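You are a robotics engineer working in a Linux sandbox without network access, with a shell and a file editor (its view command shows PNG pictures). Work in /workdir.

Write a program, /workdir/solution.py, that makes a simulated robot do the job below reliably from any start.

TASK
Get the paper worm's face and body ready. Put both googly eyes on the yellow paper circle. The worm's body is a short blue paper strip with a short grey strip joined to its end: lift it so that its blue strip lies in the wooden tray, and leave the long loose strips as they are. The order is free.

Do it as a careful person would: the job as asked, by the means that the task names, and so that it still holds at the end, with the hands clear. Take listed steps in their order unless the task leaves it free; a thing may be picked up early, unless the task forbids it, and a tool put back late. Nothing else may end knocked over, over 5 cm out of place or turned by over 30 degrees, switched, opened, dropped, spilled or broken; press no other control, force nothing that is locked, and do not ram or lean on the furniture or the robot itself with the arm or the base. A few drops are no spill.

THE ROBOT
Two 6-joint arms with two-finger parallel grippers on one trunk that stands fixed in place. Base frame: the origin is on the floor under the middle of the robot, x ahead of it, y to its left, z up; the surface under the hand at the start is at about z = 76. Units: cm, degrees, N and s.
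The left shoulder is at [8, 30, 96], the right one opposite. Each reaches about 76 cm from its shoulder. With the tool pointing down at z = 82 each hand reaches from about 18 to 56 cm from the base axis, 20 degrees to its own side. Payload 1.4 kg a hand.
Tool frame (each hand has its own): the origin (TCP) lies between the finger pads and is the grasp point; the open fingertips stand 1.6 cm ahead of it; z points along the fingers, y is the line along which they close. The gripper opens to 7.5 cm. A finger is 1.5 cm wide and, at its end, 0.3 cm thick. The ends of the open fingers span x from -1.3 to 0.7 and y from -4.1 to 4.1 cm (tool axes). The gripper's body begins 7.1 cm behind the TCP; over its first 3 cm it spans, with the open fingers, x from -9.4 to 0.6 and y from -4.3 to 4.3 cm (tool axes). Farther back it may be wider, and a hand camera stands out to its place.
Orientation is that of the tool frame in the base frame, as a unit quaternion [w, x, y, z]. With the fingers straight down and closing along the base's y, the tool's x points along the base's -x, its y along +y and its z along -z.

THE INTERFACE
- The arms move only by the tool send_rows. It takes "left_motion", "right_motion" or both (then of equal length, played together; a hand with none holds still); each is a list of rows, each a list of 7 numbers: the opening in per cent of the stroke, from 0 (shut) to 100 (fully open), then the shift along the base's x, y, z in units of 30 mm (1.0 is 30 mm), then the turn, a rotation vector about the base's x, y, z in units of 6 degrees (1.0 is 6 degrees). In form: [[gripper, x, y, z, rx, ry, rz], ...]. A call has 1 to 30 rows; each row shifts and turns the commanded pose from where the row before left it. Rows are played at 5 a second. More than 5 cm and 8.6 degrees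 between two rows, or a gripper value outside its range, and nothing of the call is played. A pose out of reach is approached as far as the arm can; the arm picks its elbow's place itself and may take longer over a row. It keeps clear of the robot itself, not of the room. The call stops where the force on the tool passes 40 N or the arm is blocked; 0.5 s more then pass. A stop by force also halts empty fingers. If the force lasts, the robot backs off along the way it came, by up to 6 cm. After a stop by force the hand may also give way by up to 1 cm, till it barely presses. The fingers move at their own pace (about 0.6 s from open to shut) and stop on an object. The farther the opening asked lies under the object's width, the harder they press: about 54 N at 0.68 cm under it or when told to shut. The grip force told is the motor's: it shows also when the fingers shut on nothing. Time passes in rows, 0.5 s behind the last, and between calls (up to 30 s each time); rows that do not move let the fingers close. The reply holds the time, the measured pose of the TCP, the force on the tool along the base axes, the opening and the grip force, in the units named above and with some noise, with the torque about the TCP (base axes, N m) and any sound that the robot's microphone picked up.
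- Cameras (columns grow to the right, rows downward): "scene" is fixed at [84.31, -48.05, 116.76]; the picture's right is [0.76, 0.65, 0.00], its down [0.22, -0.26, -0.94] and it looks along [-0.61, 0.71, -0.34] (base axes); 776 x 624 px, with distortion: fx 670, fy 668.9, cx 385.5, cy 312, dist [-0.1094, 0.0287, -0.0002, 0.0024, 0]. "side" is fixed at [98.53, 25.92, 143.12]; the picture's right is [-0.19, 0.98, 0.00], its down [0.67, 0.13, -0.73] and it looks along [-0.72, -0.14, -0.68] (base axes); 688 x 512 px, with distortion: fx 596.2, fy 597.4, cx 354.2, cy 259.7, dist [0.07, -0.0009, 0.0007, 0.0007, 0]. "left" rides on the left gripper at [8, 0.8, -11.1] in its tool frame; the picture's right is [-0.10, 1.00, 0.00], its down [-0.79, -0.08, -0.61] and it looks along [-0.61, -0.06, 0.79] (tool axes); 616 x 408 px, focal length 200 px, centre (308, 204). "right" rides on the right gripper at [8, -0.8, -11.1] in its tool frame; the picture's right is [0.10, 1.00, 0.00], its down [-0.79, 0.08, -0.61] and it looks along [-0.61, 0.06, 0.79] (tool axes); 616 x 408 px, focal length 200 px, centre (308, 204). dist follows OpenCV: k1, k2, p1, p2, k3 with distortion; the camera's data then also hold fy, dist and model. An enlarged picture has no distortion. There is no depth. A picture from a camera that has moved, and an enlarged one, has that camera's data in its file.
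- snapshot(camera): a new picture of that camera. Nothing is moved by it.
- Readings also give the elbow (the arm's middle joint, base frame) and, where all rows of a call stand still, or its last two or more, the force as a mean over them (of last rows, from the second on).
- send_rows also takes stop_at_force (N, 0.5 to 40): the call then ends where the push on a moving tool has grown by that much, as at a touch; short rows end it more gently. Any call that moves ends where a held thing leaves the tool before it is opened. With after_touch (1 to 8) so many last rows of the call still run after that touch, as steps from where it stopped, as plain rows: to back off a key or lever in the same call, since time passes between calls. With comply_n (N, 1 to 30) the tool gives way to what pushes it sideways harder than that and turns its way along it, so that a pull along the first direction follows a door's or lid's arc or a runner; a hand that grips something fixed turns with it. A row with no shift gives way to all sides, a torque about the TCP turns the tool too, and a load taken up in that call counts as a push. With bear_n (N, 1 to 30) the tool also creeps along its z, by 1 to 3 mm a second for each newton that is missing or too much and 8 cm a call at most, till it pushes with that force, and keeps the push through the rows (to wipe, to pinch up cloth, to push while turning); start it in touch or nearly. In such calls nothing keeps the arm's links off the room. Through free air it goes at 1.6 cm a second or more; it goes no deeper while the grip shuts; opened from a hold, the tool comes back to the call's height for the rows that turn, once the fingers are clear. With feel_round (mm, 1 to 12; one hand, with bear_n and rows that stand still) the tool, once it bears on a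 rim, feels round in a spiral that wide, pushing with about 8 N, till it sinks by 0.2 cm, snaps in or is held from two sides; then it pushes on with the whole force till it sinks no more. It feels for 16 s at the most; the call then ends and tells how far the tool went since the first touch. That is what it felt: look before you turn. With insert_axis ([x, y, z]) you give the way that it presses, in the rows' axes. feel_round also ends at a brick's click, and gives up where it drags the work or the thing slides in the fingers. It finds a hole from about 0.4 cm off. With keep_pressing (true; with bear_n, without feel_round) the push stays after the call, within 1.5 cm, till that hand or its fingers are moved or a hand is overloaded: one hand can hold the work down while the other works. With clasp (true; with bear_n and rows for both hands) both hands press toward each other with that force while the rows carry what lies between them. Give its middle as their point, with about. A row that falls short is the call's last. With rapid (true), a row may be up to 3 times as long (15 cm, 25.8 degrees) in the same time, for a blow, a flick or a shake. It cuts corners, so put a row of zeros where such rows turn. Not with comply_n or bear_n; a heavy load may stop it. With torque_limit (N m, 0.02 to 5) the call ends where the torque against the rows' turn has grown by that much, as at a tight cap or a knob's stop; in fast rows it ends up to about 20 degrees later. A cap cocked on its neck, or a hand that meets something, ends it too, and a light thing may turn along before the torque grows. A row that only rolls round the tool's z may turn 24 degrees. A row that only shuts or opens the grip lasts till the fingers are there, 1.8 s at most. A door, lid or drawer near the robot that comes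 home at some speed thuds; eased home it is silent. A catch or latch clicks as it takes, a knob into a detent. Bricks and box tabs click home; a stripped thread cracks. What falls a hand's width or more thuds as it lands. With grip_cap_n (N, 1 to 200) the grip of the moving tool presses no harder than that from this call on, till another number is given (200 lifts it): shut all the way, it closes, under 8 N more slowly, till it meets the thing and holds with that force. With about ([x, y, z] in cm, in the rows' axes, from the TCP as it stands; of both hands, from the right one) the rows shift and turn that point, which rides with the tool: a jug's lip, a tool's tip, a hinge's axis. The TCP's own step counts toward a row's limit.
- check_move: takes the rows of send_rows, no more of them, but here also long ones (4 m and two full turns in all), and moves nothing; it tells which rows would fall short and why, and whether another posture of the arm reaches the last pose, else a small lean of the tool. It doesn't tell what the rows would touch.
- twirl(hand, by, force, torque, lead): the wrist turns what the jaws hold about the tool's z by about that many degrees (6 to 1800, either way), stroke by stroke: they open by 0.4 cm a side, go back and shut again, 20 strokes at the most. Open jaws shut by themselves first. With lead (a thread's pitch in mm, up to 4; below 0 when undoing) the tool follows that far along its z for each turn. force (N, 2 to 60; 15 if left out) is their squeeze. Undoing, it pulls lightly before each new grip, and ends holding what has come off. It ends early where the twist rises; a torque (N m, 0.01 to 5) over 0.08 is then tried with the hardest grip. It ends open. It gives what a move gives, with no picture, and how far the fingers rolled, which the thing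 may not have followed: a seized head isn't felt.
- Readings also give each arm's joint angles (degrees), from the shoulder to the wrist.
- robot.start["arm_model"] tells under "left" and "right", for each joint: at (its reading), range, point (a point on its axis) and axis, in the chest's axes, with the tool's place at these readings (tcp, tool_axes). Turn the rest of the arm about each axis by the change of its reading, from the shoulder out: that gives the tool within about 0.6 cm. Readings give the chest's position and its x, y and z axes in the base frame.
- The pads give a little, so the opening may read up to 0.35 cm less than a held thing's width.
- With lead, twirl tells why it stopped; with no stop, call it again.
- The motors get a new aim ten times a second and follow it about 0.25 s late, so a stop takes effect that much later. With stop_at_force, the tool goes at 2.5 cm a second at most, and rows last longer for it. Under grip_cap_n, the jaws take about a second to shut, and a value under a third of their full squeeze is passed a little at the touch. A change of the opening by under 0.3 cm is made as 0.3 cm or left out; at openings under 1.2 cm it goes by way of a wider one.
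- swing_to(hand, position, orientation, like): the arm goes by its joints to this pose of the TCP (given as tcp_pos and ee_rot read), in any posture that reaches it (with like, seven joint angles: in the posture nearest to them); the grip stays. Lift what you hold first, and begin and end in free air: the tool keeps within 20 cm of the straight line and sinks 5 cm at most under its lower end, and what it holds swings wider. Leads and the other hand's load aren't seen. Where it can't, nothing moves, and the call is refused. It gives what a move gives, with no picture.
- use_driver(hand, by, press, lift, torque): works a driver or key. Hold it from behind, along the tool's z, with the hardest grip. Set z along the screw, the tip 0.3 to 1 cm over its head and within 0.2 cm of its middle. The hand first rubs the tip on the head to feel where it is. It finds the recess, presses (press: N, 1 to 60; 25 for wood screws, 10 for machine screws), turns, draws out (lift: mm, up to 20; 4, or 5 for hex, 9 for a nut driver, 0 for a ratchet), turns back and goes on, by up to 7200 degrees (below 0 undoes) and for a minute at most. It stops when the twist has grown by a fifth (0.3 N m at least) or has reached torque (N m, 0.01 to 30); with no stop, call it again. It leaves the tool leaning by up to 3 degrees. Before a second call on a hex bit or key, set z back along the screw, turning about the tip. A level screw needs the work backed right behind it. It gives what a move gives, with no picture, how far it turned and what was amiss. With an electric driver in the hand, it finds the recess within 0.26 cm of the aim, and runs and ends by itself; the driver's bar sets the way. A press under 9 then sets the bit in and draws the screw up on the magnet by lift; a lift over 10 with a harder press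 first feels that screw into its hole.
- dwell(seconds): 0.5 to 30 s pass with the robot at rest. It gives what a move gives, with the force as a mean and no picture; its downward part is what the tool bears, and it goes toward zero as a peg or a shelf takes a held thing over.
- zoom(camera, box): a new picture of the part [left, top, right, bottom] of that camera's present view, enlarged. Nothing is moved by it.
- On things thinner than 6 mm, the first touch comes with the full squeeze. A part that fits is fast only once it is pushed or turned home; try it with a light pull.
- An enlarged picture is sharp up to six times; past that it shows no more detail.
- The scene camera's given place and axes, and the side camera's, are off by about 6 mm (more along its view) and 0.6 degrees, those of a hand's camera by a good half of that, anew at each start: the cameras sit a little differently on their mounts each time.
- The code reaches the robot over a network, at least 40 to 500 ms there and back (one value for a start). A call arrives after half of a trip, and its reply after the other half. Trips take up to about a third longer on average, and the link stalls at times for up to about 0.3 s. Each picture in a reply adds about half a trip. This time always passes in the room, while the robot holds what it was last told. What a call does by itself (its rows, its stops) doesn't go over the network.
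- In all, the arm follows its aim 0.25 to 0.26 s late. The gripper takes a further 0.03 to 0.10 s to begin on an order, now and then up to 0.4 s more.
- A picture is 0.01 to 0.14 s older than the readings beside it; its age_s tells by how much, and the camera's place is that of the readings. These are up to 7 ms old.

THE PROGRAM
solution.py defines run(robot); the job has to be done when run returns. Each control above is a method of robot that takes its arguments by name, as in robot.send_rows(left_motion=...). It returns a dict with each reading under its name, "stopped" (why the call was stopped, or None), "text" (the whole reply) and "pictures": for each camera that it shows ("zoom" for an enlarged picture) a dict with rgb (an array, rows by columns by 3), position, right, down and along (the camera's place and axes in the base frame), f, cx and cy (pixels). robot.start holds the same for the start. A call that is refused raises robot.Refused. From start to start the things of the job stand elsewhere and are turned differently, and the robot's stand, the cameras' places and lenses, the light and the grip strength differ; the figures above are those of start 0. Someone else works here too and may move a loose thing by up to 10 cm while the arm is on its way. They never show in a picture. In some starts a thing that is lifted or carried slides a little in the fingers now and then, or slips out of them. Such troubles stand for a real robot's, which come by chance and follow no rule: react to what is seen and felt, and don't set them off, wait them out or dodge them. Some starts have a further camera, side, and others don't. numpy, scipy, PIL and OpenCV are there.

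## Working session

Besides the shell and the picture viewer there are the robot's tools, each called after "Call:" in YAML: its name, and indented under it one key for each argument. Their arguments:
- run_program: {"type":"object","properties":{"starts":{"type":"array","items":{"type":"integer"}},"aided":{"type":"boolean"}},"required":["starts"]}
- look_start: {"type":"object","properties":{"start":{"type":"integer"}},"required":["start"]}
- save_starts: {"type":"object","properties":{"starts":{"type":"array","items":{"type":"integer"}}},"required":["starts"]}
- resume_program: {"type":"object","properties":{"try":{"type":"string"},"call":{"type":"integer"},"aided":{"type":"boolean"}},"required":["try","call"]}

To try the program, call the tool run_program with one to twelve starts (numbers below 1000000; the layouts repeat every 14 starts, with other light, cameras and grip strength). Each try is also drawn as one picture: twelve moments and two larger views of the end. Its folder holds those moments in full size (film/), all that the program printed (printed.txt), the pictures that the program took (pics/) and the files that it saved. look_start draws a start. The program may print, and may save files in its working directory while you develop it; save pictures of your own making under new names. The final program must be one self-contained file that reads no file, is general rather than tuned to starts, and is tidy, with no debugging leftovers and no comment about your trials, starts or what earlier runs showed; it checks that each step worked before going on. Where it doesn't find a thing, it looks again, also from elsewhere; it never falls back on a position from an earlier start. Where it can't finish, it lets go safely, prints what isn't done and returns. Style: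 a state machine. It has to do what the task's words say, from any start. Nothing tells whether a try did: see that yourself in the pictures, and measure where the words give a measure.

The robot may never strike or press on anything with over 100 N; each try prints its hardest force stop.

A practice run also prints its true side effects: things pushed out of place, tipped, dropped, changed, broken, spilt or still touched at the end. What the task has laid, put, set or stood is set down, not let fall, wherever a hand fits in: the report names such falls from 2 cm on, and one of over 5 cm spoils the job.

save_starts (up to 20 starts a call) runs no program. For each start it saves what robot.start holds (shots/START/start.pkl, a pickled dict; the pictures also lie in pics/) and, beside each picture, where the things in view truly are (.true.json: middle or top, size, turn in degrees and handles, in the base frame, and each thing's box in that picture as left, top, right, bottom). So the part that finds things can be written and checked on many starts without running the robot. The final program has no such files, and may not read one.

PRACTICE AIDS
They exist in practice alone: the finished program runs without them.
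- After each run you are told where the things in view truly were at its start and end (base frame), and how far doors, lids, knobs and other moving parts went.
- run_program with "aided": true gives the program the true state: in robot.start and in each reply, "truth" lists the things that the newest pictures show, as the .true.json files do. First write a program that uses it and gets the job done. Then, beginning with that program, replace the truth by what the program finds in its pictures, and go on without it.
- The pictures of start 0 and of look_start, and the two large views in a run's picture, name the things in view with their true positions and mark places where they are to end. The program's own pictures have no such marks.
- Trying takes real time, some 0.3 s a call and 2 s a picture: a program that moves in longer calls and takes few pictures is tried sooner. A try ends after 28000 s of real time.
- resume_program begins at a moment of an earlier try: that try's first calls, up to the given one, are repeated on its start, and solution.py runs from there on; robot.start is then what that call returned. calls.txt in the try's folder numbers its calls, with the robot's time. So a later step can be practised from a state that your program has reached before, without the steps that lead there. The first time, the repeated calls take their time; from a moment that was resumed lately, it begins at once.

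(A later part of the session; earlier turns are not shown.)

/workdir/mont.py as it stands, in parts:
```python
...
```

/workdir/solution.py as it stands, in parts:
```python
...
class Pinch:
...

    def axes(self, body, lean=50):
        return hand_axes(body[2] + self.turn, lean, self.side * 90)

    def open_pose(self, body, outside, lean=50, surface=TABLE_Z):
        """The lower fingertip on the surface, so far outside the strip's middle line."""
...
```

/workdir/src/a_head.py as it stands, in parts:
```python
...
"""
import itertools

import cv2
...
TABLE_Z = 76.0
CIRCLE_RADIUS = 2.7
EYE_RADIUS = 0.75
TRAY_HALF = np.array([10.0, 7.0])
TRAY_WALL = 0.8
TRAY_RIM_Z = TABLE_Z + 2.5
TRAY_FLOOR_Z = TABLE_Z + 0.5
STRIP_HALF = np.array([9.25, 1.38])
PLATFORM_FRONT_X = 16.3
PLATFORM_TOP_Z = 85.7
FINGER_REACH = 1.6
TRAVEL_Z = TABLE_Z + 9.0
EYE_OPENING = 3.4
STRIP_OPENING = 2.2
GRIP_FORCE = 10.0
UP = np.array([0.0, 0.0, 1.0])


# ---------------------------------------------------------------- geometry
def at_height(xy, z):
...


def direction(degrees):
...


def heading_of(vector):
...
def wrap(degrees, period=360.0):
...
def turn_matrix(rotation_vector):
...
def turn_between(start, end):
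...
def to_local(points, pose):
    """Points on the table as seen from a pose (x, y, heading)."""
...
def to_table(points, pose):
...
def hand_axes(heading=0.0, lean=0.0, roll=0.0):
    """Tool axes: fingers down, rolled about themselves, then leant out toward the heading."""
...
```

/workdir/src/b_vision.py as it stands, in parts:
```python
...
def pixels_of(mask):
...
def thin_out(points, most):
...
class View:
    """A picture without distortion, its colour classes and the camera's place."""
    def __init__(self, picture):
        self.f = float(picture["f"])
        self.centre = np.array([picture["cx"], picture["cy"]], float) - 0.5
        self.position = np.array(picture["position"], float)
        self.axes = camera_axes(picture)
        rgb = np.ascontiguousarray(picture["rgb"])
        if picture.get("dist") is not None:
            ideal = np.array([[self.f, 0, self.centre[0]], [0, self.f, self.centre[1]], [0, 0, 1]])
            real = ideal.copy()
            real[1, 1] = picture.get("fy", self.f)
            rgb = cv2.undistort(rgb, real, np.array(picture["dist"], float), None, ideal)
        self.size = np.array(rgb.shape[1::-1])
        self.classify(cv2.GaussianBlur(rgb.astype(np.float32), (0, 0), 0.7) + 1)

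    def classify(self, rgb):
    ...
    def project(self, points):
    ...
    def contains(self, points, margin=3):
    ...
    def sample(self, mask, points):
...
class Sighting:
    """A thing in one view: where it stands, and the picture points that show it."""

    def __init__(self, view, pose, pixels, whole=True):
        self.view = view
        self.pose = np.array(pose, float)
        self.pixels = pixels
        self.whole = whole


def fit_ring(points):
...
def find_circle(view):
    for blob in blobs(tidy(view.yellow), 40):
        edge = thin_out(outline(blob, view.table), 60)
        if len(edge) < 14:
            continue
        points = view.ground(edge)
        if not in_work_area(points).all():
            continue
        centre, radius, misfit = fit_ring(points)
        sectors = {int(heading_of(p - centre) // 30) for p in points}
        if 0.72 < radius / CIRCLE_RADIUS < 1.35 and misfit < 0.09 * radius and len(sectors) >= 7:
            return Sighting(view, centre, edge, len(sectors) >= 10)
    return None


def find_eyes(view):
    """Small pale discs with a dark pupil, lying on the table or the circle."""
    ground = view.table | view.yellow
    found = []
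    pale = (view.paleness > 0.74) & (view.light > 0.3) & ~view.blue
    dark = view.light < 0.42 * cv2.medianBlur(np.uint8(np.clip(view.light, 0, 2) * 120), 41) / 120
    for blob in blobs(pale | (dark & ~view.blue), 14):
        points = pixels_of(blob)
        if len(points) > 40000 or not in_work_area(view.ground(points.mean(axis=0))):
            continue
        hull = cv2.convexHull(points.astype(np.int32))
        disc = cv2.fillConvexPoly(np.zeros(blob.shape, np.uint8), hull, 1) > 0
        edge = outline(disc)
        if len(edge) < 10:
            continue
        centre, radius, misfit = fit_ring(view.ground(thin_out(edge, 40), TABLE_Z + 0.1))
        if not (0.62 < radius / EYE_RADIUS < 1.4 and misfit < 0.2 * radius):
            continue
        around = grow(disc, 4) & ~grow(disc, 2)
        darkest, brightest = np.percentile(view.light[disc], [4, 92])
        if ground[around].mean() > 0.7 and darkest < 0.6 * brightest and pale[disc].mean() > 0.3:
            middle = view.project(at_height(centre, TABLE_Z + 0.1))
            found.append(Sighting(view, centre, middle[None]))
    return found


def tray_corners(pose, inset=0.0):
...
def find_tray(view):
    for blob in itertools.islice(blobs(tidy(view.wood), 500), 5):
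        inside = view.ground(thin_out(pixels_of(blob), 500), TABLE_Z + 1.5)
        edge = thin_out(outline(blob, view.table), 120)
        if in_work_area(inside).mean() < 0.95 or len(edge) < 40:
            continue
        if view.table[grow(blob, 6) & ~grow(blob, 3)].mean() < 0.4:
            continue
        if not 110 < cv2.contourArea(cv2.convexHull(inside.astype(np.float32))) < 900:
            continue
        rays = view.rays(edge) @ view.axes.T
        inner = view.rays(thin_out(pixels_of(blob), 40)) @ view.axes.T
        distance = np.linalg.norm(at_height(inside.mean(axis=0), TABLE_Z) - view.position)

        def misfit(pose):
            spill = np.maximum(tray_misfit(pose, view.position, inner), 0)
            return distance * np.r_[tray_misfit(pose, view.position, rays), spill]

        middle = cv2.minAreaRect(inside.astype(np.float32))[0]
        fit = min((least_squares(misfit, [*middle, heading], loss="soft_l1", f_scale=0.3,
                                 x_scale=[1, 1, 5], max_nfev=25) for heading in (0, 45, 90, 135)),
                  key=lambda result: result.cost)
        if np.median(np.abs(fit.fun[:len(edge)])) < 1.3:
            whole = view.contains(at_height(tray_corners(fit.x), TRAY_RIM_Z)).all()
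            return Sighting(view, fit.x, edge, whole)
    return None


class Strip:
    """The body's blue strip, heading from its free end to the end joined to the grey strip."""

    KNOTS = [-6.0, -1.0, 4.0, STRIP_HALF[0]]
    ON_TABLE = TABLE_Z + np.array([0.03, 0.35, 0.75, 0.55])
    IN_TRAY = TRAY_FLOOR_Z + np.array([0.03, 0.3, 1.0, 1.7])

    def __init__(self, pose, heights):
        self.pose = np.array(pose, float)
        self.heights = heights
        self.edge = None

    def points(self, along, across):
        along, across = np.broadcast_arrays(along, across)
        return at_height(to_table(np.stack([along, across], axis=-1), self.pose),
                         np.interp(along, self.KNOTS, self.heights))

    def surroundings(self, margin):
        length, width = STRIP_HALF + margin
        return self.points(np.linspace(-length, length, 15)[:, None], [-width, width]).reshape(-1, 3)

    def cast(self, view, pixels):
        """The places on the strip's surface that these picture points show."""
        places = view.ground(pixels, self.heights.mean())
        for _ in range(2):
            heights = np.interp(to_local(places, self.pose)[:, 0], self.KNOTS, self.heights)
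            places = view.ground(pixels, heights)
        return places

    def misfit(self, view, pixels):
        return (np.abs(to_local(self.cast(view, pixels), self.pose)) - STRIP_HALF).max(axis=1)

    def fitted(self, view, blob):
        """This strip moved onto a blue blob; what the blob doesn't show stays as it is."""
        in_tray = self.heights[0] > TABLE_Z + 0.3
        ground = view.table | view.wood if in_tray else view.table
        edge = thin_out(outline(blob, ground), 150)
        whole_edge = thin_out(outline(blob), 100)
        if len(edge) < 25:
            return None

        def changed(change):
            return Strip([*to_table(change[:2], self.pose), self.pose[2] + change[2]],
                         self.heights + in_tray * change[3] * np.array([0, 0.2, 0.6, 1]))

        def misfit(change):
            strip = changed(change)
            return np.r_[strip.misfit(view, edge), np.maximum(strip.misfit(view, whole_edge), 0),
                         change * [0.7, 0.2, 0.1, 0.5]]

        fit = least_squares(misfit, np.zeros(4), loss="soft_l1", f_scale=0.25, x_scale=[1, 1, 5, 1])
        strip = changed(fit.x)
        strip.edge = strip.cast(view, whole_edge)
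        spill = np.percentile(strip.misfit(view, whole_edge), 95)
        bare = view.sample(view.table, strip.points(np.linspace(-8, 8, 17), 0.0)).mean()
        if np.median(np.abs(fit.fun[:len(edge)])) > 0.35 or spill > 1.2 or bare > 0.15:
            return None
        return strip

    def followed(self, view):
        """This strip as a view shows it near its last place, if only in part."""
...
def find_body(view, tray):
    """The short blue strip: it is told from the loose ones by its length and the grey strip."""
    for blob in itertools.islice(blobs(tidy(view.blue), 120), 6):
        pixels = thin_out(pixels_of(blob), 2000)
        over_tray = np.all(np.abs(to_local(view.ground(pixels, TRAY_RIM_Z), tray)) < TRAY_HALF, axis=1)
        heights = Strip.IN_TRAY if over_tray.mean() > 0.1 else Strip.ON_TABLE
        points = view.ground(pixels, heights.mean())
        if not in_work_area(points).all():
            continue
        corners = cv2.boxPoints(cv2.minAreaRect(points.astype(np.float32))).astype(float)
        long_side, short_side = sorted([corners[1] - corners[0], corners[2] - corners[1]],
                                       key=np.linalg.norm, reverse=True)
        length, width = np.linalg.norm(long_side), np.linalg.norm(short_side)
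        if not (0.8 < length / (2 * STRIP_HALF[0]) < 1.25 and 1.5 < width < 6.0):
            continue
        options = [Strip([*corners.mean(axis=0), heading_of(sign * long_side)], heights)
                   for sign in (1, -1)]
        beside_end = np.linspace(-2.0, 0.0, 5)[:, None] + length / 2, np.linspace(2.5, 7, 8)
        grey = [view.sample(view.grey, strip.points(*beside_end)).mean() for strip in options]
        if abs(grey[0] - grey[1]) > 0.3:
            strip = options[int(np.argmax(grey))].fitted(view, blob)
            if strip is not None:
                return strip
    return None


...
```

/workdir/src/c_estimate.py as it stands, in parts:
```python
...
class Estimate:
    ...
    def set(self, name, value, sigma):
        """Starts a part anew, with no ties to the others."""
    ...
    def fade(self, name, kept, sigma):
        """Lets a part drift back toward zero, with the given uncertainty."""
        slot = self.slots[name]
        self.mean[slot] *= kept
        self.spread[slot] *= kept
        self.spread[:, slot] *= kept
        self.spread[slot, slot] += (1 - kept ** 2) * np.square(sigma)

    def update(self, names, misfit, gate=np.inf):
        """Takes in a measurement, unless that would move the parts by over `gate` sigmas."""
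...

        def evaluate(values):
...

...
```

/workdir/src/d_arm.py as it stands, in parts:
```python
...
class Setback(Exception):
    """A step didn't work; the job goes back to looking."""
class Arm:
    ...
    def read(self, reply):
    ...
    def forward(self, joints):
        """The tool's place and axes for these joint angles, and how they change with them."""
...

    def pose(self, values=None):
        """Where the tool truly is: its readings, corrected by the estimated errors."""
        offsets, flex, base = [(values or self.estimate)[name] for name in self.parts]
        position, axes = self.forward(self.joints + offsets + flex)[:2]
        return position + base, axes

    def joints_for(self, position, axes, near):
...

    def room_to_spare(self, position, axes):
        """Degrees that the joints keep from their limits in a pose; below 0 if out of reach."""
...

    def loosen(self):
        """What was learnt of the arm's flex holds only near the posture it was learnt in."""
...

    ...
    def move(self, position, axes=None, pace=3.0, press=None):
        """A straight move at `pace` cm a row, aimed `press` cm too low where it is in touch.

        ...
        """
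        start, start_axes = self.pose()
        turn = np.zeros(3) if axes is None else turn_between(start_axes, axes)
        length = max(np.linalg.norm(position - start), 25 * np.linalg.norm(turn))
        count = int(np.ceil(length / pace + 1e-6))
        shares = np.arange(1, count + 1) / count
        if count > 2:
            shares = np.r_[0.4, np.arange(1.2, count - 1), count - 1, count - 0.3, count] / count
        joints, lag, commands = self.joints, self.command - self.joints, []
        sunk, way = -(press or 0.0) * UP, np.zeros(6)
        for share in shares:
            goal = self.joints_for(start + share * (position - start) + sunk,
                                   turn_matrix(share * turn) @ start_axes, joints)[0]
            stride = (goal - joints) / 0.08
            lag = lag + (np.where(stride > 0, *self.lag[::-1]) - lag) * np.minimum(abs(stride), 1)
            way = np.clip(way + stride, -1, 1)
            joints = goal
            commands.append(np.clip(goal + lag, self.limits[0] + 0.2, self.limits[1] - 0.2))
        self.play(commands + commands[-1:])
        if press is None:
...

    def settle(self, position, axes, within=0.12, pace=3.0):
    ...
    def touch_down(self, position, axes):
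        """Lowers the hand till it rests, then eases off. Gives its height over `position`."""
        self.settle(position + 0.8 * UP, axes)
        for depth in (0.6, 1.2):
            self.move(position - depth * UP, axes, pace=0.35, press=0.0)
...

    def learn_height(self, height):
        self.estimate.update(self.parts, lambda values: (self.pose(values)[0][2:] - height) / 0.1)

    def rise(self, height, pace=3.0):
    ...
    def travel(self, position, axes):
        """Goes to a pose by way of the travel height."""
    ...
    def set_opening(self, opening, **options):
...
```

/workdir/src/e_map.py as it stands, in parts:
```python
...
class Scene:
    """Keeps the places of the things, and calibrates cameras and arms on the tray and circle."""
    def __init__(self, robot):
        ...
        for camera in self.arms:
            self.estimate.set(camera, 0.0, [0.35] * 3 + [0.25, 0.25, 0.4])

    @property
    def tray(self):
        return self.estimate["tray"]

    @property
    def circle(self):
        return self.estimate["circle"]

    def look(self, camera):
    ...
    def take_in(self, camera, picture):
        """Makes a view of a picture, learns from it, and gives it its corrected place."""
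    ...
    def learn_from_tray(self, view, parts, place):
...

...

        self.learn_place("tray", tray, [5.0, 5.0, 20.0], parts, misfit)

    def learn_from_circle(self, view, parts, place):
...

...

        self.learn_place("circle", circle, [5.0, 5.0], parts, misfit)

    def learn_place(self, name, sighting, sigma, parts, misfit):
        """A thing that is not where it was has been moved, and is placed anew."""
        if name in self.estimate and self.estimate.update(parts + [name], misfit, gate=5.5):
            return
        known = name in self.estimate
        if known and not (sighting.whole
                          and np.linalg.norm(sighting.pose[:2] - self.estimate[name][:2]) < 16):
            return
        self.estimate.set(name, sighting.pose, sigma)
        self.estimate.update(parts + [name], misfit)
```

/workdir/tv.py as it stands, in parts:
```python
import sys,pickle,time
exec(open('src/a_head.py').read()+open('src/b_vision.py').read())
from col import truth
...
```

Call:
run_program:
  starts: [1,2]
  aided: true

```text
start 1: the program ran to its end; ended at 94 s after 60 calls; force stops 0; side effects: none; picture: runs/010_start1/film.png
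truly, at the start (base frame, cm): googly eye middle [29.0, 2.0, 76.2], turned -90.0 degrees; paper circle middle [38.0, -2.0, 76.0], its own corners [[36.1, -0.1, 76.0], [36.1, -3.9, 76.0], [39.9, -3.9, 76.0], [39.9, -0.1, 76.0]], 100% lying open; googly eye middle [29.0, -6.0, 76.2], turned -90.0 degrees; folded paper strip middle [59.4, 11.8, 76.4], its own corners [[48.7, 9.1, 76.0], [63.9, 11.1, 76.2], [67.1, 14.5, 76.3], [48.6, 11.8, 76.1]], 94% lying open; wooden tray top [37.1, 18.4, 76.5], turned -3.0 degrees; wooden tray middle [37.1, 18.4, 77.2], turned -3.0 degrees; glue cap middle [59.0, -22.0, 83.4], turned -90.0 degrees; glue stick middle [59.0, -22.0, 80.3], turned -90.0 degrees; glue stick knob middle [59.0, -22.0, 76.6], turned to -0.0 degrees (shut 0.0, open 360.0); paper strip middle [63.7, -4.6, 76.1], its own corners [[73.0, 7.2, 76.1], [52.8, -14.6, 76.1], [54.6, -16.4, 76.1], [74.8, 5.5, 76.1]], 100% lying open; pen cap middle [49.7, 45.5, 76.6], turned -171.0 degrees; paper strip middle [63.8, 25.9, 76.1], its own corners [[78.7, 24.6, 76.2], [49.4, 29.6, 76.2], [48.9, 26.9, 76.1], [78.2, 22.1, 76.1]], 100% lying open; paper strip middle [64.1, 26.8, 76.1], its own corners [[79.0, 27.8, 76.3], [49.3, 28.1, 76.1], [49.3, 25.5, 76.1], [79.0, 25.6, 76.2]], 100% lying open; folded paper strip middle [66.0, 18.8, 76.5], its own corners [[65.7, 27.1, 76.3], [63.8, 10.9, 76.2], [66.8, 14.5, 76.3], [69.1, 29.4, 76.1]], 94% lying open
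truly, at the end (base frame, cm): googly eye middle [29.0, 2.0, 76.2], turned -90.0 degrees; paper circle middle [38.0, -2.0, 76.0], its own corners [[36.1, -0.1, 76.0], [36.1, -3.9, 76.0], [39.9, -3.9, 76.0], [39.9, -0.1, 76.0]], 100% lying open; googly eye middle [29.0, -6.0, 76.2], turned -90.0 degrees; folded paper strip middle [38.4, 18.1, 77.2], its own corners [[27.8, 21.0, 76.5], [42.2, 15.4, 76.6], [46.4, 16.6, 78.2], [29.0, 23.5, 76.6]], 96% lying open; wooden tray top [37.1, 18.4, 76.5], turned -3.0 degrees; wooden tray middle [37.1, 18.4, 77.2], turned -3.0 degrees; folded paper strip middle [47.4, 20.9, 77.9], its own corners [[51.1, 28.0, 76.9], [42.0, 15.3, 76.5], [46.2, 16.8, 78.1], [55.2, 28.2, 76.2]], 92% lying open; paper strip middle [63.8, 25.7, 76.1], its own corners [[78.7, 24.8, 76.2], [49.4, 29.2, 76.2], [48.9, 26.5, 76.1], [78.3, 22.2, 76.1]], 100% lying open; paper strip middle [64.1, 26.6, 76.1], its own corners [[78.9, 28.0, 76.3], [49.3, 27.7, 76.1], [49.3, 25.1, 76.1], [79.0, 25.8, 76.2]], 100% lying open; paper slip middle [51.5, -42.0, 76.0], its own corners [[47.4, -37.0, 76.0], [48.2, -47.5, 76.0], [55.5, -47.0, 76.0], [54.8, -36.5, 76.0]], 100% lying open; paper strip middle [64.1, 29.5, 76.0], its own corners [[79.0, 30.7, 76.1], [49.3, 30.8, 76.1], [49.3, 28.2, 76.1], [79.0, 28.1, 76.1]], 100% lying open; paper strip middle [64.1, 32.4, 76.1], its own corners [[79.0, 32.9, 76.1], [49.3, 34.2, 76.2], [49.2, 31.7, 76.1], [79.0, 30.6, 76.1]], 100% lying open; paper strip middle [63.6, 33.3, 76.1], its own corners [[78.0, 36.1, 76.1], [48.7, 32.7, 76.1], [49.1, 30.1, 76.2], [78.6, 33.5, 76.0]], 100% lying open; pen cap middle [49.7, 45.5, 76.6], turned -171.0 degrees; paper strip middle [68.8, 23.1, 76.1], its own corners [[83.4, 20.3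, 76.1], [55.1, 28.8, 76.4], [54.3, 25.9, 76.4], [82.7, 17.5, 76.1]], 100% lying open; paper strip middle [63.6, 35.0, 76.1], its own corners [[77.5, 39.8, 76.1], [49.0, 32.8, 76.1], [49.7, 30.2, 76.0], [78.1, 37.2, 76.1]], 100% lying open
truly, parts that move: glue stick knob turns from 0 (shut) to 360 (open) degrees: -0 at the start, -0 to -0 on the way, -0 at the end; peg's sprung half turns from 0 (shut) to 14 (open) degrees: -0 at the start, -0 to -0 on the way, -0 at the end
 0.32 -0.03] F [-3.5, 0.7, 1.4] w 4.5
touch -0.47549415637914194 4.5
  move left t 81.3 [33.81 17.91 77.62] err [ 0.06  0.03 -0.11] [ 0.36  0.33 -0.03] F [-1.8, -0.7, 5.9] w 4.49
  move left t 85.9 [34.24 20.29 77.62] err [ 0.43 -0.22 -0.03] [-0.59 -0.74 -0.06] F [2.8, -1.7, 0.3] w 4.5
  move left t 87.0 [33.81 20.5  77.62] err [ 0.21 -0.04 -0.  ] [ 0.12 -0.63 -0.17] F [2.2, -0.3, -0.8] w 4.5
  move left t 88.0 [34.04 20.32 77.62] err [ 0.36 -0.08 -0.08] [-0.08 -0.74  0.09] F [-3.1, 1.0, 1.9] w 4.5
dragged [[-9.0, 2.7, 76.6], [5.4, -2.9, 77.0], [9.5, -1.4, 78.3], [-7.8, 5.2, 76.6]] [38.7, 18.2, 77.1] 78.5 0.94 [([37.1, 18.4, 77.2], -3.0)]
laid [[-9.4, 2.1, 76.5], [5.3, -2.7, 76.6], [9.4, -1.3, 78.2], [-8.4, 4.7, 76.6]] [38.4, 18.1, 77.2] 78.3 0.96 [([37.1, 18.4, 77.2], -3.0)]
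seen [-0.05  0.19] -17.78773163736551 [76.53 76.69 77.18 77.66] over [ 0.05 -1.8 ] cam [ 36.53  23.03 101.59]

                                                                                                                                                                                                                                                                                                                                                                                                                                                                                                                                                                                                                                                                                                                                                                                                                                                                                                                                                                                                                                                                                                                                                                                                                                                                                                                                                                                                                                                                                                                                                                                                                                                                .

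start 2: the program crashed; ended at 53 s after 28 calls; force stops 0; side effects: none; picture: runs/010_start2/film.png
truly, at the start (base frame, cm): googly eye middle [29.0, 7.0, 76.2], turned -90.0 degrees; paper circle middle [38.0, 3.0, 76.0], its own corners [[36.1, 4.9, 76.0], [36.1, 1.1, 76.0], [39.9, 1.1, 76.0], [39.9, 4.9, 76.0]], 100% lying open; googly eye middle [29.0, -1.0, 76.2], turned -90.0 degrees; folded paper strip middle [59.4, 16.8, 76.4], its own corners [[48.7, 14.1, 76.0], [63.9, 16.1, 76.2], [67.1, 19.5, 76.3], [48.6, 16.8, 76.1]], 94% lying open; wooden tray top [28.8, 21.6, 76.5], turned 92.0 degrees; wooden tray middle [28.8, 21.6, 77.2], turned 92.0 degrees; pen cap middle [49.7, 50.5, 76.6], turned -171.0 degrees; glue cap middle [59.0, -17.0, 83.4], turned -90.0 degrees; glue stick middle [59.0, -17.0, 80.3], turned -90.0 degrees; paper strip middle [63.8, 30.9, 76.1], its own corners [[78.7, 29.6, 76.2], [49.4, 34.6, 76.2], [49.0, 31.9, 76.1], [78.2, 27.1, 76.1]], 100% lying open; paper strip middle [64.1, 31.8, 76.1], its own corners [[79.0, 32.8, 76.3], [49.3, 33.1, 76.1], [49.3, 30.5, 76.1], [79.0, 30.6, 76.2]], 100% lying open; paper strip middle [64.2, 34.6, 76.0], its own corners [[79.1, 35.7, 76.1], [49.3, 35.9, 76.1], [49.3, 33.3, 76.1], [79.0, 33.1, 76.1]], 100% lying open; paper strip middle [64.2, 37.2, 76.1], its own corners [[79.0, 38.1, 76.1], [49.3, 38.5, 76.2], [49.3, 36.0, 76.2], [79.1, 35.9, 76.1]], 100% lying open; folded paper strip middle [66.0, 23.8, 76.5], its own corners [[65.7, 32.1, 76.3], [63.8, 15.9, 76.2], [66.8, 19.5, 76.3], [69.1, 34.4, 76.1]], 94% lying open; glue stick knob middle [59.0, -17.0, 76.6], turned to -0.0 degrees (shut 0.0, open 360.0); paper strip middle [63.6, 38.2, 76.1], its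 own corners [[78.0, 41.2, 76.1], [48.7, 37.5, 76.1], [49.2, 34.9, 76.3], [78.6, 38.6, 76.0]], 100% lying open
truly, at the end (base frame, cm): googly eye middle [29.0, 7.0, 76.2], turned -90.0 degrees; paper circle middle [38.0, 3.0, 76.0], its own corners [[36.1, 4.9, 76.0], [36.1, 1.1, 76.0], [39.9, 1.1, 76.0], [39.9, 4.9, 76.0]], 100% lying open; googly eye middle [29.0, -1.0, 76.2], turned -90.0 degrees; folded paper strip middle [28.7, 19.3, 77.4], its own corners [[22.1, 28.1, 76.5], [30.1, 15.0, 76.6], [34.2, 13.3, 77.9], [24.5, 29.2, 77.3]], 93% lying open; wooden tray top [28.8, 21.6, 76.5], turned 92.0 degrees; wooden tray middle [28.8, 21.6, 77.2], turned 92.0 degrees; folded paper strip middle [37.5, 16.2, 77.9], its own corners [[44.5, 19.9, 77.2], [29.9, 15.1, 76.5], [34.1, 13.6, 77.9], [47.9, 17.8, 76.0]], 90% lying open; paper slip middle [51.5, -37.0, 76.0], its own corners [[47.4, -32.0, 76.0], [48.2, -42.5, 76.0], [55.5, -42.0, 76.0], [54.8, -31.5, 76.0]], 100% lying open; wooden disc middle [53.0, -48.0, 76.3], turned -90.0 degrees; glue cap middle [59.0, -17.0, 83.4], turned -90.0 degrees; pen cap middle [49.7, 50.5, 76.6], turned -171.0 degrees; paper strip middle [63.8, 30.9, 76.1], its own corners [[78.7, 29.6, 76.2], [49.4, 34.6, 76.2], [49.0, 31.9, 76.1], [78.2, 27.1, 76.1]], 100% lying open; paper strip middle [64.1, 31.8, 76.1], its own corners [[79.0, 32.8, 76.3], [49.3, 33.1, 76.1], [49.3, 30.5, 76.1], [79.0, 30.6, 76.2]], 100% lying open; glue stick middle [59.0, -17.0, 80.3], turned -90.0 degrees; paper strip middle [64.2, 34.6, 76.0], its own corners [[79.1, 35.7, 76.1], [49.3, 35.9, 76.1], [49.3, 33.3, 76.1], [79.0, 33.1, 76.1]], 100% lying open; paper strip middle [64.2, 37.2, 76.1], its own corners [[79.0, 38.1, 76.1], [49.3, 38.5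, 76.2], [49.3, 36.0, 76.2], [79.1, 35.9, 76.1]], 100% lying open
truly, parts that move: glue stick knob turns from 0 (shut) to 360 (open) degrees: -0 at the start, -0 to -0 on the way, -0 at the end; peg's sprung half turns from 0 (shut) to 14 (open) degrees: -0 at the start, -0 to -0 on the way, -0 at the end
, [-6.6, -1.1, 76.6], [-8.5, -5.1, 77.9], [7.7, 4.0, 77.3]] [28.7, 19.3, 77.4] 78.5 0.93 [([28.8, 21.6, 77.2], 92.0)]
seen [-0.87  0.94] -151.14906351762173 [76.53 76.82 77.57 78.31] over [-0.22  0.01] cam [ 22.79  19.41 108.42]

                                                                                                                                                                                                                                                                                                                                                                                                                                                                                                                                                                                                                                                                                                                                                                                                                                                                                                                                                                                                                                                                                                                                                                                                                                                                                                                                                                                                                                                                                                                                                                                                                                                                .
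Traceback (most recent call last):
  File "solution.py", line 888, in run
    try: main(robot)
         ~~~~^^^^^^^
  File "solution.py", line 950, in main
    _,opening,poses=plan_press([arm],b,goal,S.tray,TRAY_FLOOR_Z)
                    ~~~~~~~~~~^^^^^^^^^^^^^^^^^^^^^^^^^^^^^^^^^^
  File "solution.py", line 885, in plan_press
    raise Setback("there is no room to press on the strip")
<run_path>.Setback: there is no room to press on the strip
```

```bash
cd /workdir; for d in runs/010*; do cut -c1-220 $d/printed.txt | grep -v '^ *\.*$'; done; python3 mont.py v/a.png 4 420 $(ls runs/010_start1/pics/*zoom.png) $(ls runs/010_start2/pics/*zoom.png)
```

```text
[57.27 11.57  8.62] [36.61 18.68 22.7 ] -60
  move left t 21.0 [58.84 15.53 77.5 ] err [ 0.12 -0.02  0.45] [-0.21 -0.45  0.01] F [-2.7, 0.3, 3.5] w 2.17
  move left t 22.1 [58.96 15.51 78.01] err [-0.   -0.07 -0.04] [-0.07 -0.03 -0.03] F [-7.9, 0.1, 3.7] w 2.18
touch -0.13620140856285445
  move left t 24.2 [60.45 13.42 78.15] err [0.2  0.04 0.13] [-0.25 -0.21 -0.28] F [-5.6, 1.5, 1.3] w 2.18
width 0.14
over [[-6.9, -6.0, 81.0], [7.0, 1.2, 78.4], [9.0, 4.3, 81.2], [-7.4, -4.1, 83.0]] [39.7, 17.5, 81.2] 83.0 0.76 [([37.1, 18.4, 77.2], -3.0)]
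low [[-6.9, -5.6, 77.8], [7.3, 0.9, 76.7], [9.2, 3.5, 79.9], [-7.4, -3.7, 79.8]] [39.8, 17.7, 78.5] 79.9 0.76 [([37.1, 18.4, 77.2], -3.0)]
laid [[-9.5, 0.2, 76.5], [5.8, -2.5, 76.7], [9.5, -0.6, 78.6], [-8.8, 2.8, 76.6]] [38.6, 17.7, 77.2] 78.6 0.95 [([37.1, 18.4, 77.2], -3.0)]
seen [ 0.07 -0.36] -9.523031909127837 [76.53 76.76 77.39 78.01] over [ 0.25 -2.89] cam [ 34.98  24.12 107.34]
  move left t 54.6 [36.82 18.34 77.5 ] err [ 0.23 -0.04  0.09] [ 0.1  -0.28  0.2 ] F [-0.7, 0.3, 2.4] w 4.45
  move left t 56.4 [36.82 18.34 76.9 ] err [ 0.22 -0.09  0.64] [ 0.12 -0.12  0.04] F [-0.7, -0.1, 6.5] w 4.45
  move left t 57.5 [37.04 18.25 77.59] err [ 0.05 -0.    0.11] [ 0.21 -0.06  0.2 ] F [-1.1, 0.7, -0.4] w 4.45
touch -0.3975490694641479 4.5
  move left t 58.4 [37.09 18.25 77.7 ] err [ 0.22 -0.08 -0.13] [-0.17 -0.49  0.21] F [-2.3, 1.1, 5.7] w 4.46
  move left t 64.2 [36.73 18.   77.7 ] err [-0.    0.51 -0.1 ] [ 1.37  0.49 -0.09] F [-2.5, 1.2, 4.4] w 4.45
  move left t 65.4 [36.73 17.49 77.7 ] err [-0.06  0.55 -0.03] [ 1.26  0.13 -0.5 ] F [0.9, 1.0, 0.7] w 4.45
dragged [[-9.5, -2.9, 76.5], [5.9, -1.4, 76.6], [8.8, 1.5, 78.8], [-9.5, -0.2, 77.0]] [38.3, 17.6, 77.1] 78.8 0.96 [([37.1, 18.4, 77.2], -3.0)]
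laid [[-9.5, -1.8, 76.6], [5.9, -2.6, 76.6], [9.5, -0.2, 78.3], [-9.1, 0.9, 76.6]] [38.5, 17.1, 77.0] 78.3 0.95 [([37.1, 18.4, 77.2], -3.0)]
seen [ 0.07 -1.16] -2.0975941061385868 [76.53 76.68 77.13 77.58] over [ 0.24 -3.16] cam [ 35.11  24.07 107.07]
  move left t 78.0 [33.8  17.81 77.5 ] err [-0.01 -0.03  0.06] [-0.06  0.11 -0.18] F [-2.5, 1.1, 1.9] w 4.5
  move left t 79.2 [33.8  17.81 76.9 ] err [ 0.04 -0.01  0.62] [ 0.15 -0.32 -0.1 ] F [-1.4, 0.7, 6.1] w 4.51
  move left t 80.2 [33.84 17.8  77.57] err [-0.03  0.11  0.05] [ 0.36  0.32 -0.03] F [-3.5, 0.7, 1.4] w 4.5
touch -0.47549415637914194 4.5
  move left t 81.3 [33.81 17.91 77.62] err [ 0.06  0.03 -0.11] [ 0.36  0.33 -0.03] F [-1.8, -0.7, 5.9] w 4.49
  move left t 85.9 [34.24 20.29 77.62] err [ 0.43 -0.22 -0.03] [-0.59 -0.74 -0.06] F [2.8, -1.7, 0.3] w 4.5
  move left t 87.0 [33.81 20.5  77.62] err [ 0.21 -0.04 -0.  ] [ 0.12 -0.63 -0.17] F [2.2, -0.3, -0.8] w 4.5
  move left t 88.0 [34.04 20.32 77.62] err [ 0.36 -0.08 -0.08] [-0.08 -0.74  0.09] F [-3.1, 1.0, 1.9] w 4.5
dragged [[-9.0, 2.7, 76.6], [5.4, -2.9, 77.0], [9.5, -1.4, 78.3], [-7.8, 5.2, 76.6]] [38.7, 18.2, 77.1] 78.5 0.94 [([37.1, 18.4, 77.2], -3.0)]
laid [[-9.4, 2.1, 76.5], [5.3, -2.7, 76.6], [9.4, -1.3, 78.2], [-8.4, 4.7, 76.6]] [38.4, 18.1, 77.2] 78.3 0.96 [([37.1, 18.4, 77.2], -3.0)]
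seen [-0.05  0.19] -17.78773163736551 [76.53 76.69 77.18 77.66] over [ 0.05 -1.8 ] cam [ 36.53  23.03 101.59]
[58.24 15.95  8.3 ] [ 29.    21.45 -62.07] -60
  move left t 21.7 [59.7  19.39 77.5 ] err [ 0.26 -0.02  0.98] [-0.6  -0.77 -0.07] F [-4.2, 0.0, 4.6] w 2.23
  move left t 22.9 [59.96 19.37 78.53] err [-0.03 -0.02 -0.01] [-0.28  0.15 -0.01] F [-6.4, 0.5, 1.9] w 2.23
touch 0.4187697701452038
  move left t 25.5 [61.29 17.27 78.15] err [-0.04  0.04  0.01] [-0.22  0.19  0.13] F [-5.4, 0.7, 1.7] w 2.24
width 0.16
over [[6.5, 5.1, 80.8], [-5.9, -2.3, 78.3], [-7.5, -6.4, 79.6], [7.0, 3.3, 82.8]] [29.4, 19.1, 80.8] 82.9 0.73 [([28.8, 21.6, 77.2], 92.0)]
low [[6.3, 6.3, 77.9], [-6.7, -1.2, 76.6], [-8.4, -5.2, 77.8], [6.9, 4.5, 79.8]] [28.5, 18.8, 78.1] 79.9 0.77 [([28.8, 21.6, 77.2], 92.0)]
laid [[6.7, 6.5, 76.5], [-6.6, -1.1, 76.6], [-8.5, -5.1, 77.9], [7.7, 4.0, 77.3]] [28.7, 19.3, 77.4] 78.5 0.93 [([28.8, 21.6, 77.2], 92.0)]
seen [-0.87  0.94] -151.14906351762173 [76.53 76.82 77.57 78.31] over [-0.22  0.01] cam [ 22.79  19.41 108.42]
Traceback (most recent call last):
  File "solution.py", line 888, in run
    try: main(robot)
         ~~~~^^^^^^^
  File "solution.py", line 950, in main
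    _,opening,poses=plan_press([arm],b,goal,S.tray,TRAY_FLOOR_Z)
                    ~~~~~~~~~~^^^^^^^^^^^^^^^^^^^^^^^^^^^^^^^^^^
  File "solution.py", line 885, in plan_press
    raise Setback("there is no room to press on the strip")
<run_path>.Setback: there is no room to press on the strip
```

View /workdir/v/a.png

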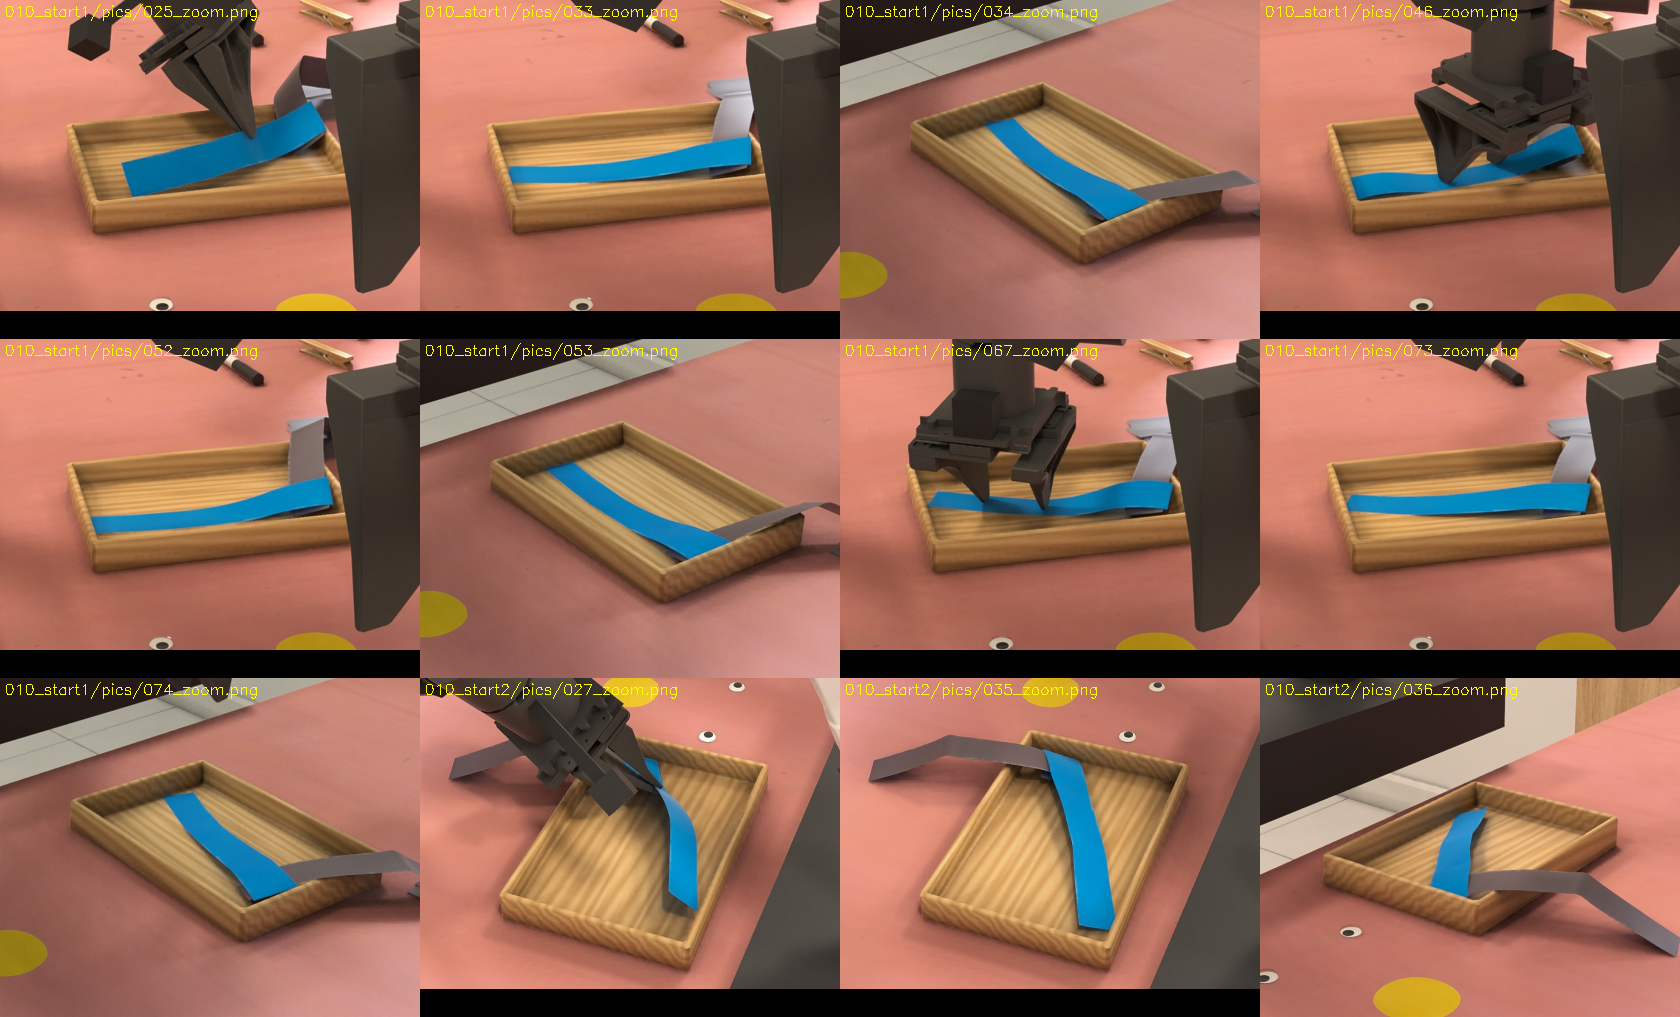

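```bash
cd /workdir; python3 - <<'EOF'
s=open('src/a_head.py').read()
s=s.replace("TRAY_WALL = 0.8","TRAY_WALL = 0.5").replace("import itertools\n","import collections\nimport itertools\n")
s=s.replace("EYE_RADIUS = 0.75\n","EYE_RADIUS = 0.75\nEYE_HEIGHT = 0.4\n")
s+='''

def beyond_tray(points, tray):
    """How far points lie outside the tray's outer outline; below 0 inside it."""
    return (np.abs(to_local(points, tray)) - TRAY_HALF).max(axis=-1)


def surface_height(points, tray):
    return np.where(beyond_tray(points, tray) < 0, TRAY_FLOOR_Z, TABLE_Z)


def ring(centre, radius):
    return at_height([centre[:2] + radius * direction(angle) for angle in range(0, 360, 45)], TABLE_Z)
'''
open('src/a_head.py','w').write(s)

s=open('src/b_vision.py').read()
s=s.replace("""            whole = view.contains(at_height(tray_corners(fit.x), TRAY_RIM_Z)).all()
            return Sighting(view, fit.x, edge, whole)""","""            rim = view.ground(edge, TABLE_Z + 1.5)
            corners_seen = sum(np.linalg.norm(rim - corner, axis=1).min() < 3.0
                               for corner in tray_corners(fit.x))
            return Sighting(fit.x, edge, corners_seen >= 3)""")
s=s.replace("return Sighting(view, centre, edge, len(sectors) >= 10)","return Sighting(centre, edge, len(sectors) >= 8)")
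s=s.replace("""    def __init__(self, view, pose, pixels, whole=True):
        self.view = view
        self.pose = np.array(pose, float)
        self.pixels = pixels
        self.whole = whole
""","""    def __init__(self, pose, pixels, whole):
        self.pose = np.array(pose, float)
        self.pixels = pixels
        self.whole = whole
""")
s=s.replace("def find_eyes(view):","def find_eyes(view, tray):").replace("ground = view.table | view.yellow\n","ground = view.table | view.yellow | view.wood | view.blue\n")
s=s.replace("""        centre, radius, misfit = fit_ring(view.ground(thin_out(edge, 40), TABLE_Z + 0.1))""","""        height = surface_height(view.ground(points.mean(axis=0)), tray) + 0.1
        centre, radius, misfit = fit_ring(view.ground(thin_out(edge, 40), height))""")
s=s.replace("""            middle = view.project(at_height(centre, TABLE_Z + 0.1))
            found.append(Sighting(view, centre, middle[None]))
""","""            found.append(centre)
""")
s=s.replace("""        self.size = np.array(rgb.shape[1::-1])
""","""        self.size = np.array(rgb.shape[1::-1])
        self.confirmed = set()
""")
a=s.index('class Strip:');b=s.index('    def points(self, along')
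s=s[:a]+'''class Strip:
    """The body's blue strip, heading from its free end to the end joined to the grey strip."""

    KNOTS = np.linspace(-1, 1, 13) * STRIP_HALF[0]
    ARCH = np.interp(KNOTS, [-6.0, 4.0, STRIP_HALF[0]], [0.03, 0.75, 0.55])
    JOINT_SHARE = np.interp(KNOTS, [-3.0, STRIP_HALF[0]], [0.0, 1.0])

    def __init__(self, pose, heights):
        self.pose = np.array(pose, float)
        self.heights = heights
        self.edge = None

    @classmethod
    def resting(cls, pose, tray):
        """The strip as it would lie in this pose: on the table, in the tray or over its rim."""
        inside = beyond_tray(to_table(np.outer(cls.KNOTS, [1, 0]), pose), tray) < 0
        heights = np.where(inside, TRAY_FLOOR_Z + 0.03 + 1.5 * cls.JOINT_SHARE, TABLE_Z + cls.ARCH)
        for crossing in (cls.KNOTS[1:] + cls.KNOTS[:-1])[inside[1:] != inside[:-1]] / 2:
            heights = np.maximum(heights, TRAY_RIM_Z - 0.2 * abs(cls.KNOTS - crossing))
        return cls(pose, heights)

    @property
    def on_table(self):
        return self.heights.max() < TABLE_Z + 1.0

'''+s[b:]
s=s.replace("""        in_tray = self.heights[0] > TABLE_Z + 0.3
        ground = view.table | view.wood if in_tray else view.table
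""","""        ground = view.table if self.on_table else view.table | view.wood
""")
s=s.replace("self.heights + in_tray * change[3] * np.array([0, 0.2, 0.6, 1]))","self.heights + (0.0 if self.on_table else change[3]) * self.JOINT_SHARE)")
s=s.replace("""        pixels = thin_out(pixels_of(blob), 2000)
        over_tray = np.all(np.abs(to_local(view.ground(pixels, TRAY_RIM_Z), tray)) < TRAY_HALF, axis=1)
        heights = Strip.IN_TRAY if over_tray.mean() > 0.1 else Strip.ON_TABLE
        points = view.ground(pixels, heights.mean())
""","""        pixels = thin_out(pixels_of(blob), 2000)
        over_tray = np.mean(beyond_tray(view.ground(pixels, TRAY_RIM_Z), tray) < 0)
        points = view.ground(pixels, TABLE_Z + 0.3 + min(0.8, 3 * over_tray))
""")
s=s.replace("""        options = [Strip([*corners.mean(axis=0), heading_of(sign * long_side)], heights)
""","""        options = [Strip.resting([*corners.mean(axis=0), heading_of(sign * long_side)], tray)
""")
open('src/b_vision.py','w').write(s)

s=open('src/c_estimate.py').read()
s=s.replace('''    def update(self''','''    def blur(self, name, sigma):
        slot = self.slots[name]
        self.spread[slot, slot] += np.square(sigma)

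    def update(self''')
s=s.replace('''        self.spread[slot, slot] += (1 - kept ** 2) * np.square(sigma)
''','''        self.blur(name, np.sqrt(1 - kept ** 2) * np.array(sigma))
''')
open('src/c_estimate.py','w').write(s)

s=open('src/d_arm.py').read()
a=s.index('    def room_to_spare');b=s.index('    def loosen')
s=s[:a]+'''    def posture_for(self, position, axes):
        near = self.rest_joints.copy()
        swing = heading_of(position[:2] - self.base) - heading_of(self.rest_tcp[:2] - self.base)
        near[0] += wrap(swing) * self.joint_axes[0, 2]
        return self.joints_for(position, axes, near)

    def reaches(self, position, axes):
        joints, miss = self.posture_for(position, axes)
        return miss < 0.05 and np.all((joints > self.limits[0] + 5) & (joints < self.limits[1] - 5))

'''+s[b:]
a=s.index('        start, start_axes = self.pose()\n        turn =');b=s.index('            stride = (goal')
s=s[:a]+'''        start, start_axes = self.pose()
        axes = start_axes if axes is None else axes
        swing = np.linalg.norm(turn_between(start_axes, axes))
        first = self.joints
        last = (self.posture_for(position, axes) if swing > 0.5
                else self.joints_for(position, axes, first))[0]
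        count = int(np.ceil(max(np.linalg.norm(position - start), 25 * swing) / pace + 1e-6))
        shares = np.arange(1, count + 1) / count
        if count > 2:
            shares = np.r_[0.4, np.arange(1.2, count - 1), count - 1, count - 0.3, count] / count
        joints, lag, commands = first, self.command - first, []
        sunk, way = -(press or 0.0) * UP, np.zeros(6)
        for share in shares:
            between = first + share * (last - first)
            turned = (self.pose(joints=between)[1] if swing > 0.5
                      else turn_matrix(share * turn_between(start_axes, axes)) @ start_axes)
            goal = self.joints_for(start + share * (position - start) + sunk, turned, between)[0]
'''+s[b:]
s=s.replace('''    def pose(self, values=None):''','''    def pose(self, values=None, joints=None):''')
s=s.replace("self.forward(self.joints + offsets + flex)[:2]","self.forward((self.joints if joints is None else joints) + offsets + flex)[:2]")
s=s.replace('''    def learn_height(''','''    def drag(self, position, axes):
        """Slides the hand, pressing lightly, to a pose at the height where it rests."""
        start, start_axes = self.pose()
        self.move(start, start_axes, press=0.5)
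        aim = at_height(position, start[2])
        for _ in range(3):
            self.move(aim, axes, pace=0.6, press=0.5)
            short = (position - self.pose()[0]) * [1, 1, 0]
            if not 0.15 < np.linalg.norm(short) < 1.5:
                break
            aim = aim + 0.8 * short

    def learn_height(''')
s=s.replace("""        for depth in (0.6, 1.2):""","""        for depth in (0.6, 1.1, 1.6):""")
open('src/d_arm.py','w').write(s)

s=open('src/e_map.py').read()
s=s.replace("""            self.estimate.set(camera, 0.0, [0.35] * 3 + [0.25, 0.25, 0.4])
""","""            self.estimate.set(camera, 0.0, [0.35] * 3 + [0.25, 0.25, 0.4])
        self.eyes = []
        self.body = None
""")
s=s.replace('''        return self.estimate["tray"]
''','''        return self.estimate["tray"] if "tray" in self.estimate else None
''').replace('''        return self.estimate["circle"]
''','''        return self.estimate["circle"] if "circle" in self.estimate else None
''')
s=s.replace('self.learn_place("tray", tray, [5.0, 5.0, 20.0], parts, misfit)','''if self.learn_place("tray", tray, np.array([5.0, 5.0, 20.0]), parts, misfit):
            view.confirmed.add("tray")''')
s=s.replace('self.learn_place("circle", circle, [5.0, 5.0], parts, misfit)','''if self.learn_place("circle", circle, np.array([5.0, 5.0]), parts, misfit):
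            view.confirmed.add("circle")''')
a=s.index('    def learn_place')
s=s[:a]+'''    def learn_place(self, name, sighting, sigma, parts, misfit):
        """A thing that is clearly not where it was has been moved, and is placed anew."""
        if name in self.estimate:
            self.estimate.blur(name, sigma / 200)
            if self.estimate.update(parts + [name], misfit, gate=5.5):
                return True
        if not sighting.whole:
            return False
        self.estimate.set(name, sighting.pose, sigma)
        return self.estimate.update(parts + [name], misfit)

    def note_eyes(self, view):
        """Keeps the eyes seen now, and those known before unless their place shows empty."""
        seen = find_eyes(view, self.tray)
        bare = view.table | view.yellow
        kept = [eye for eye in self.eyes
                if all(np.linalg.norm(eye - other) > 1.3 for other in seen)
                and view.sample(bare, np.vstack([ring(eye, 0.3), ring(eye, 0.7)])).mean() < 0.9]
        self.eyes = (seen + kept)[:2]
        return seen

    def note_body(self, view):
        body = find_body(view, self.tray)
        self.body = body or self.body
        return body
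'''
open('src/e_map.py','w').write(s)
EOF
cat > src/f_plan.py <<'EOF'


# ---------------------------------------------------------------- planning

def hand_outline(position, axes, opening):
    """Points on the outside of the fingers and of the hand's camera."""
    fingers = [[x, side * (opening / 2 + 0.3 + 0.37 * back), FINGER_REACH - back]
               for back in np.arange(0.0, 7.4, 0.4) for side in (-1, 1)
               for x in np.linspace(0.7, -1.0 - 1.1 * back, 7)]
    camera = list(itertools.product((6.0, 10.5), (-3.0, 3.0), (-13.5, -8.5)))
    return position + np.array(fingers + camera) @ axes.T


def clearance(position, axes, opening, tray=None, eyes=()):
    """The least gap between the hand and the robot's platform, the tray's walls and these eyes."""
    points = hand_outline(position, axes, opening)
    gaps = [np.maximum(points[:, 0] - PLATFORM_FRONT_X, points[:, 2] - PLATFORM_TOP_Z) - 1.5]
    if tray is not None:
        beside_wall = np.abs(beyond_tray(points, tray) + TRAY_WALL / 2) - TRAY_WALL / 2
        gaps.append(np.maximum(beside_wall, points[:, 2] - TRAY_RIM_Z))
    for eye in eyes:
        beside_eye = np.linalg.norm(points[:, :2] - eye, axis=1) - EYE_RADIUS
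        gaps.append(np.maximum(beside_eye, 2 * (points[:, 2] - TABLE_Z - EYE_HEIGHT)))
    return float(np.min(gaps))


def cheapest(options, is_feasible, complaint):
    """The first feasible one of (cost, ...) options, without its cost."""
    for _, *option in sorted(options, key=lambda entry: entry[0]):
        if is_feasible(*option):
            return option
    raise Setback(complaint)


def viewpoint(arm, points, orientations):
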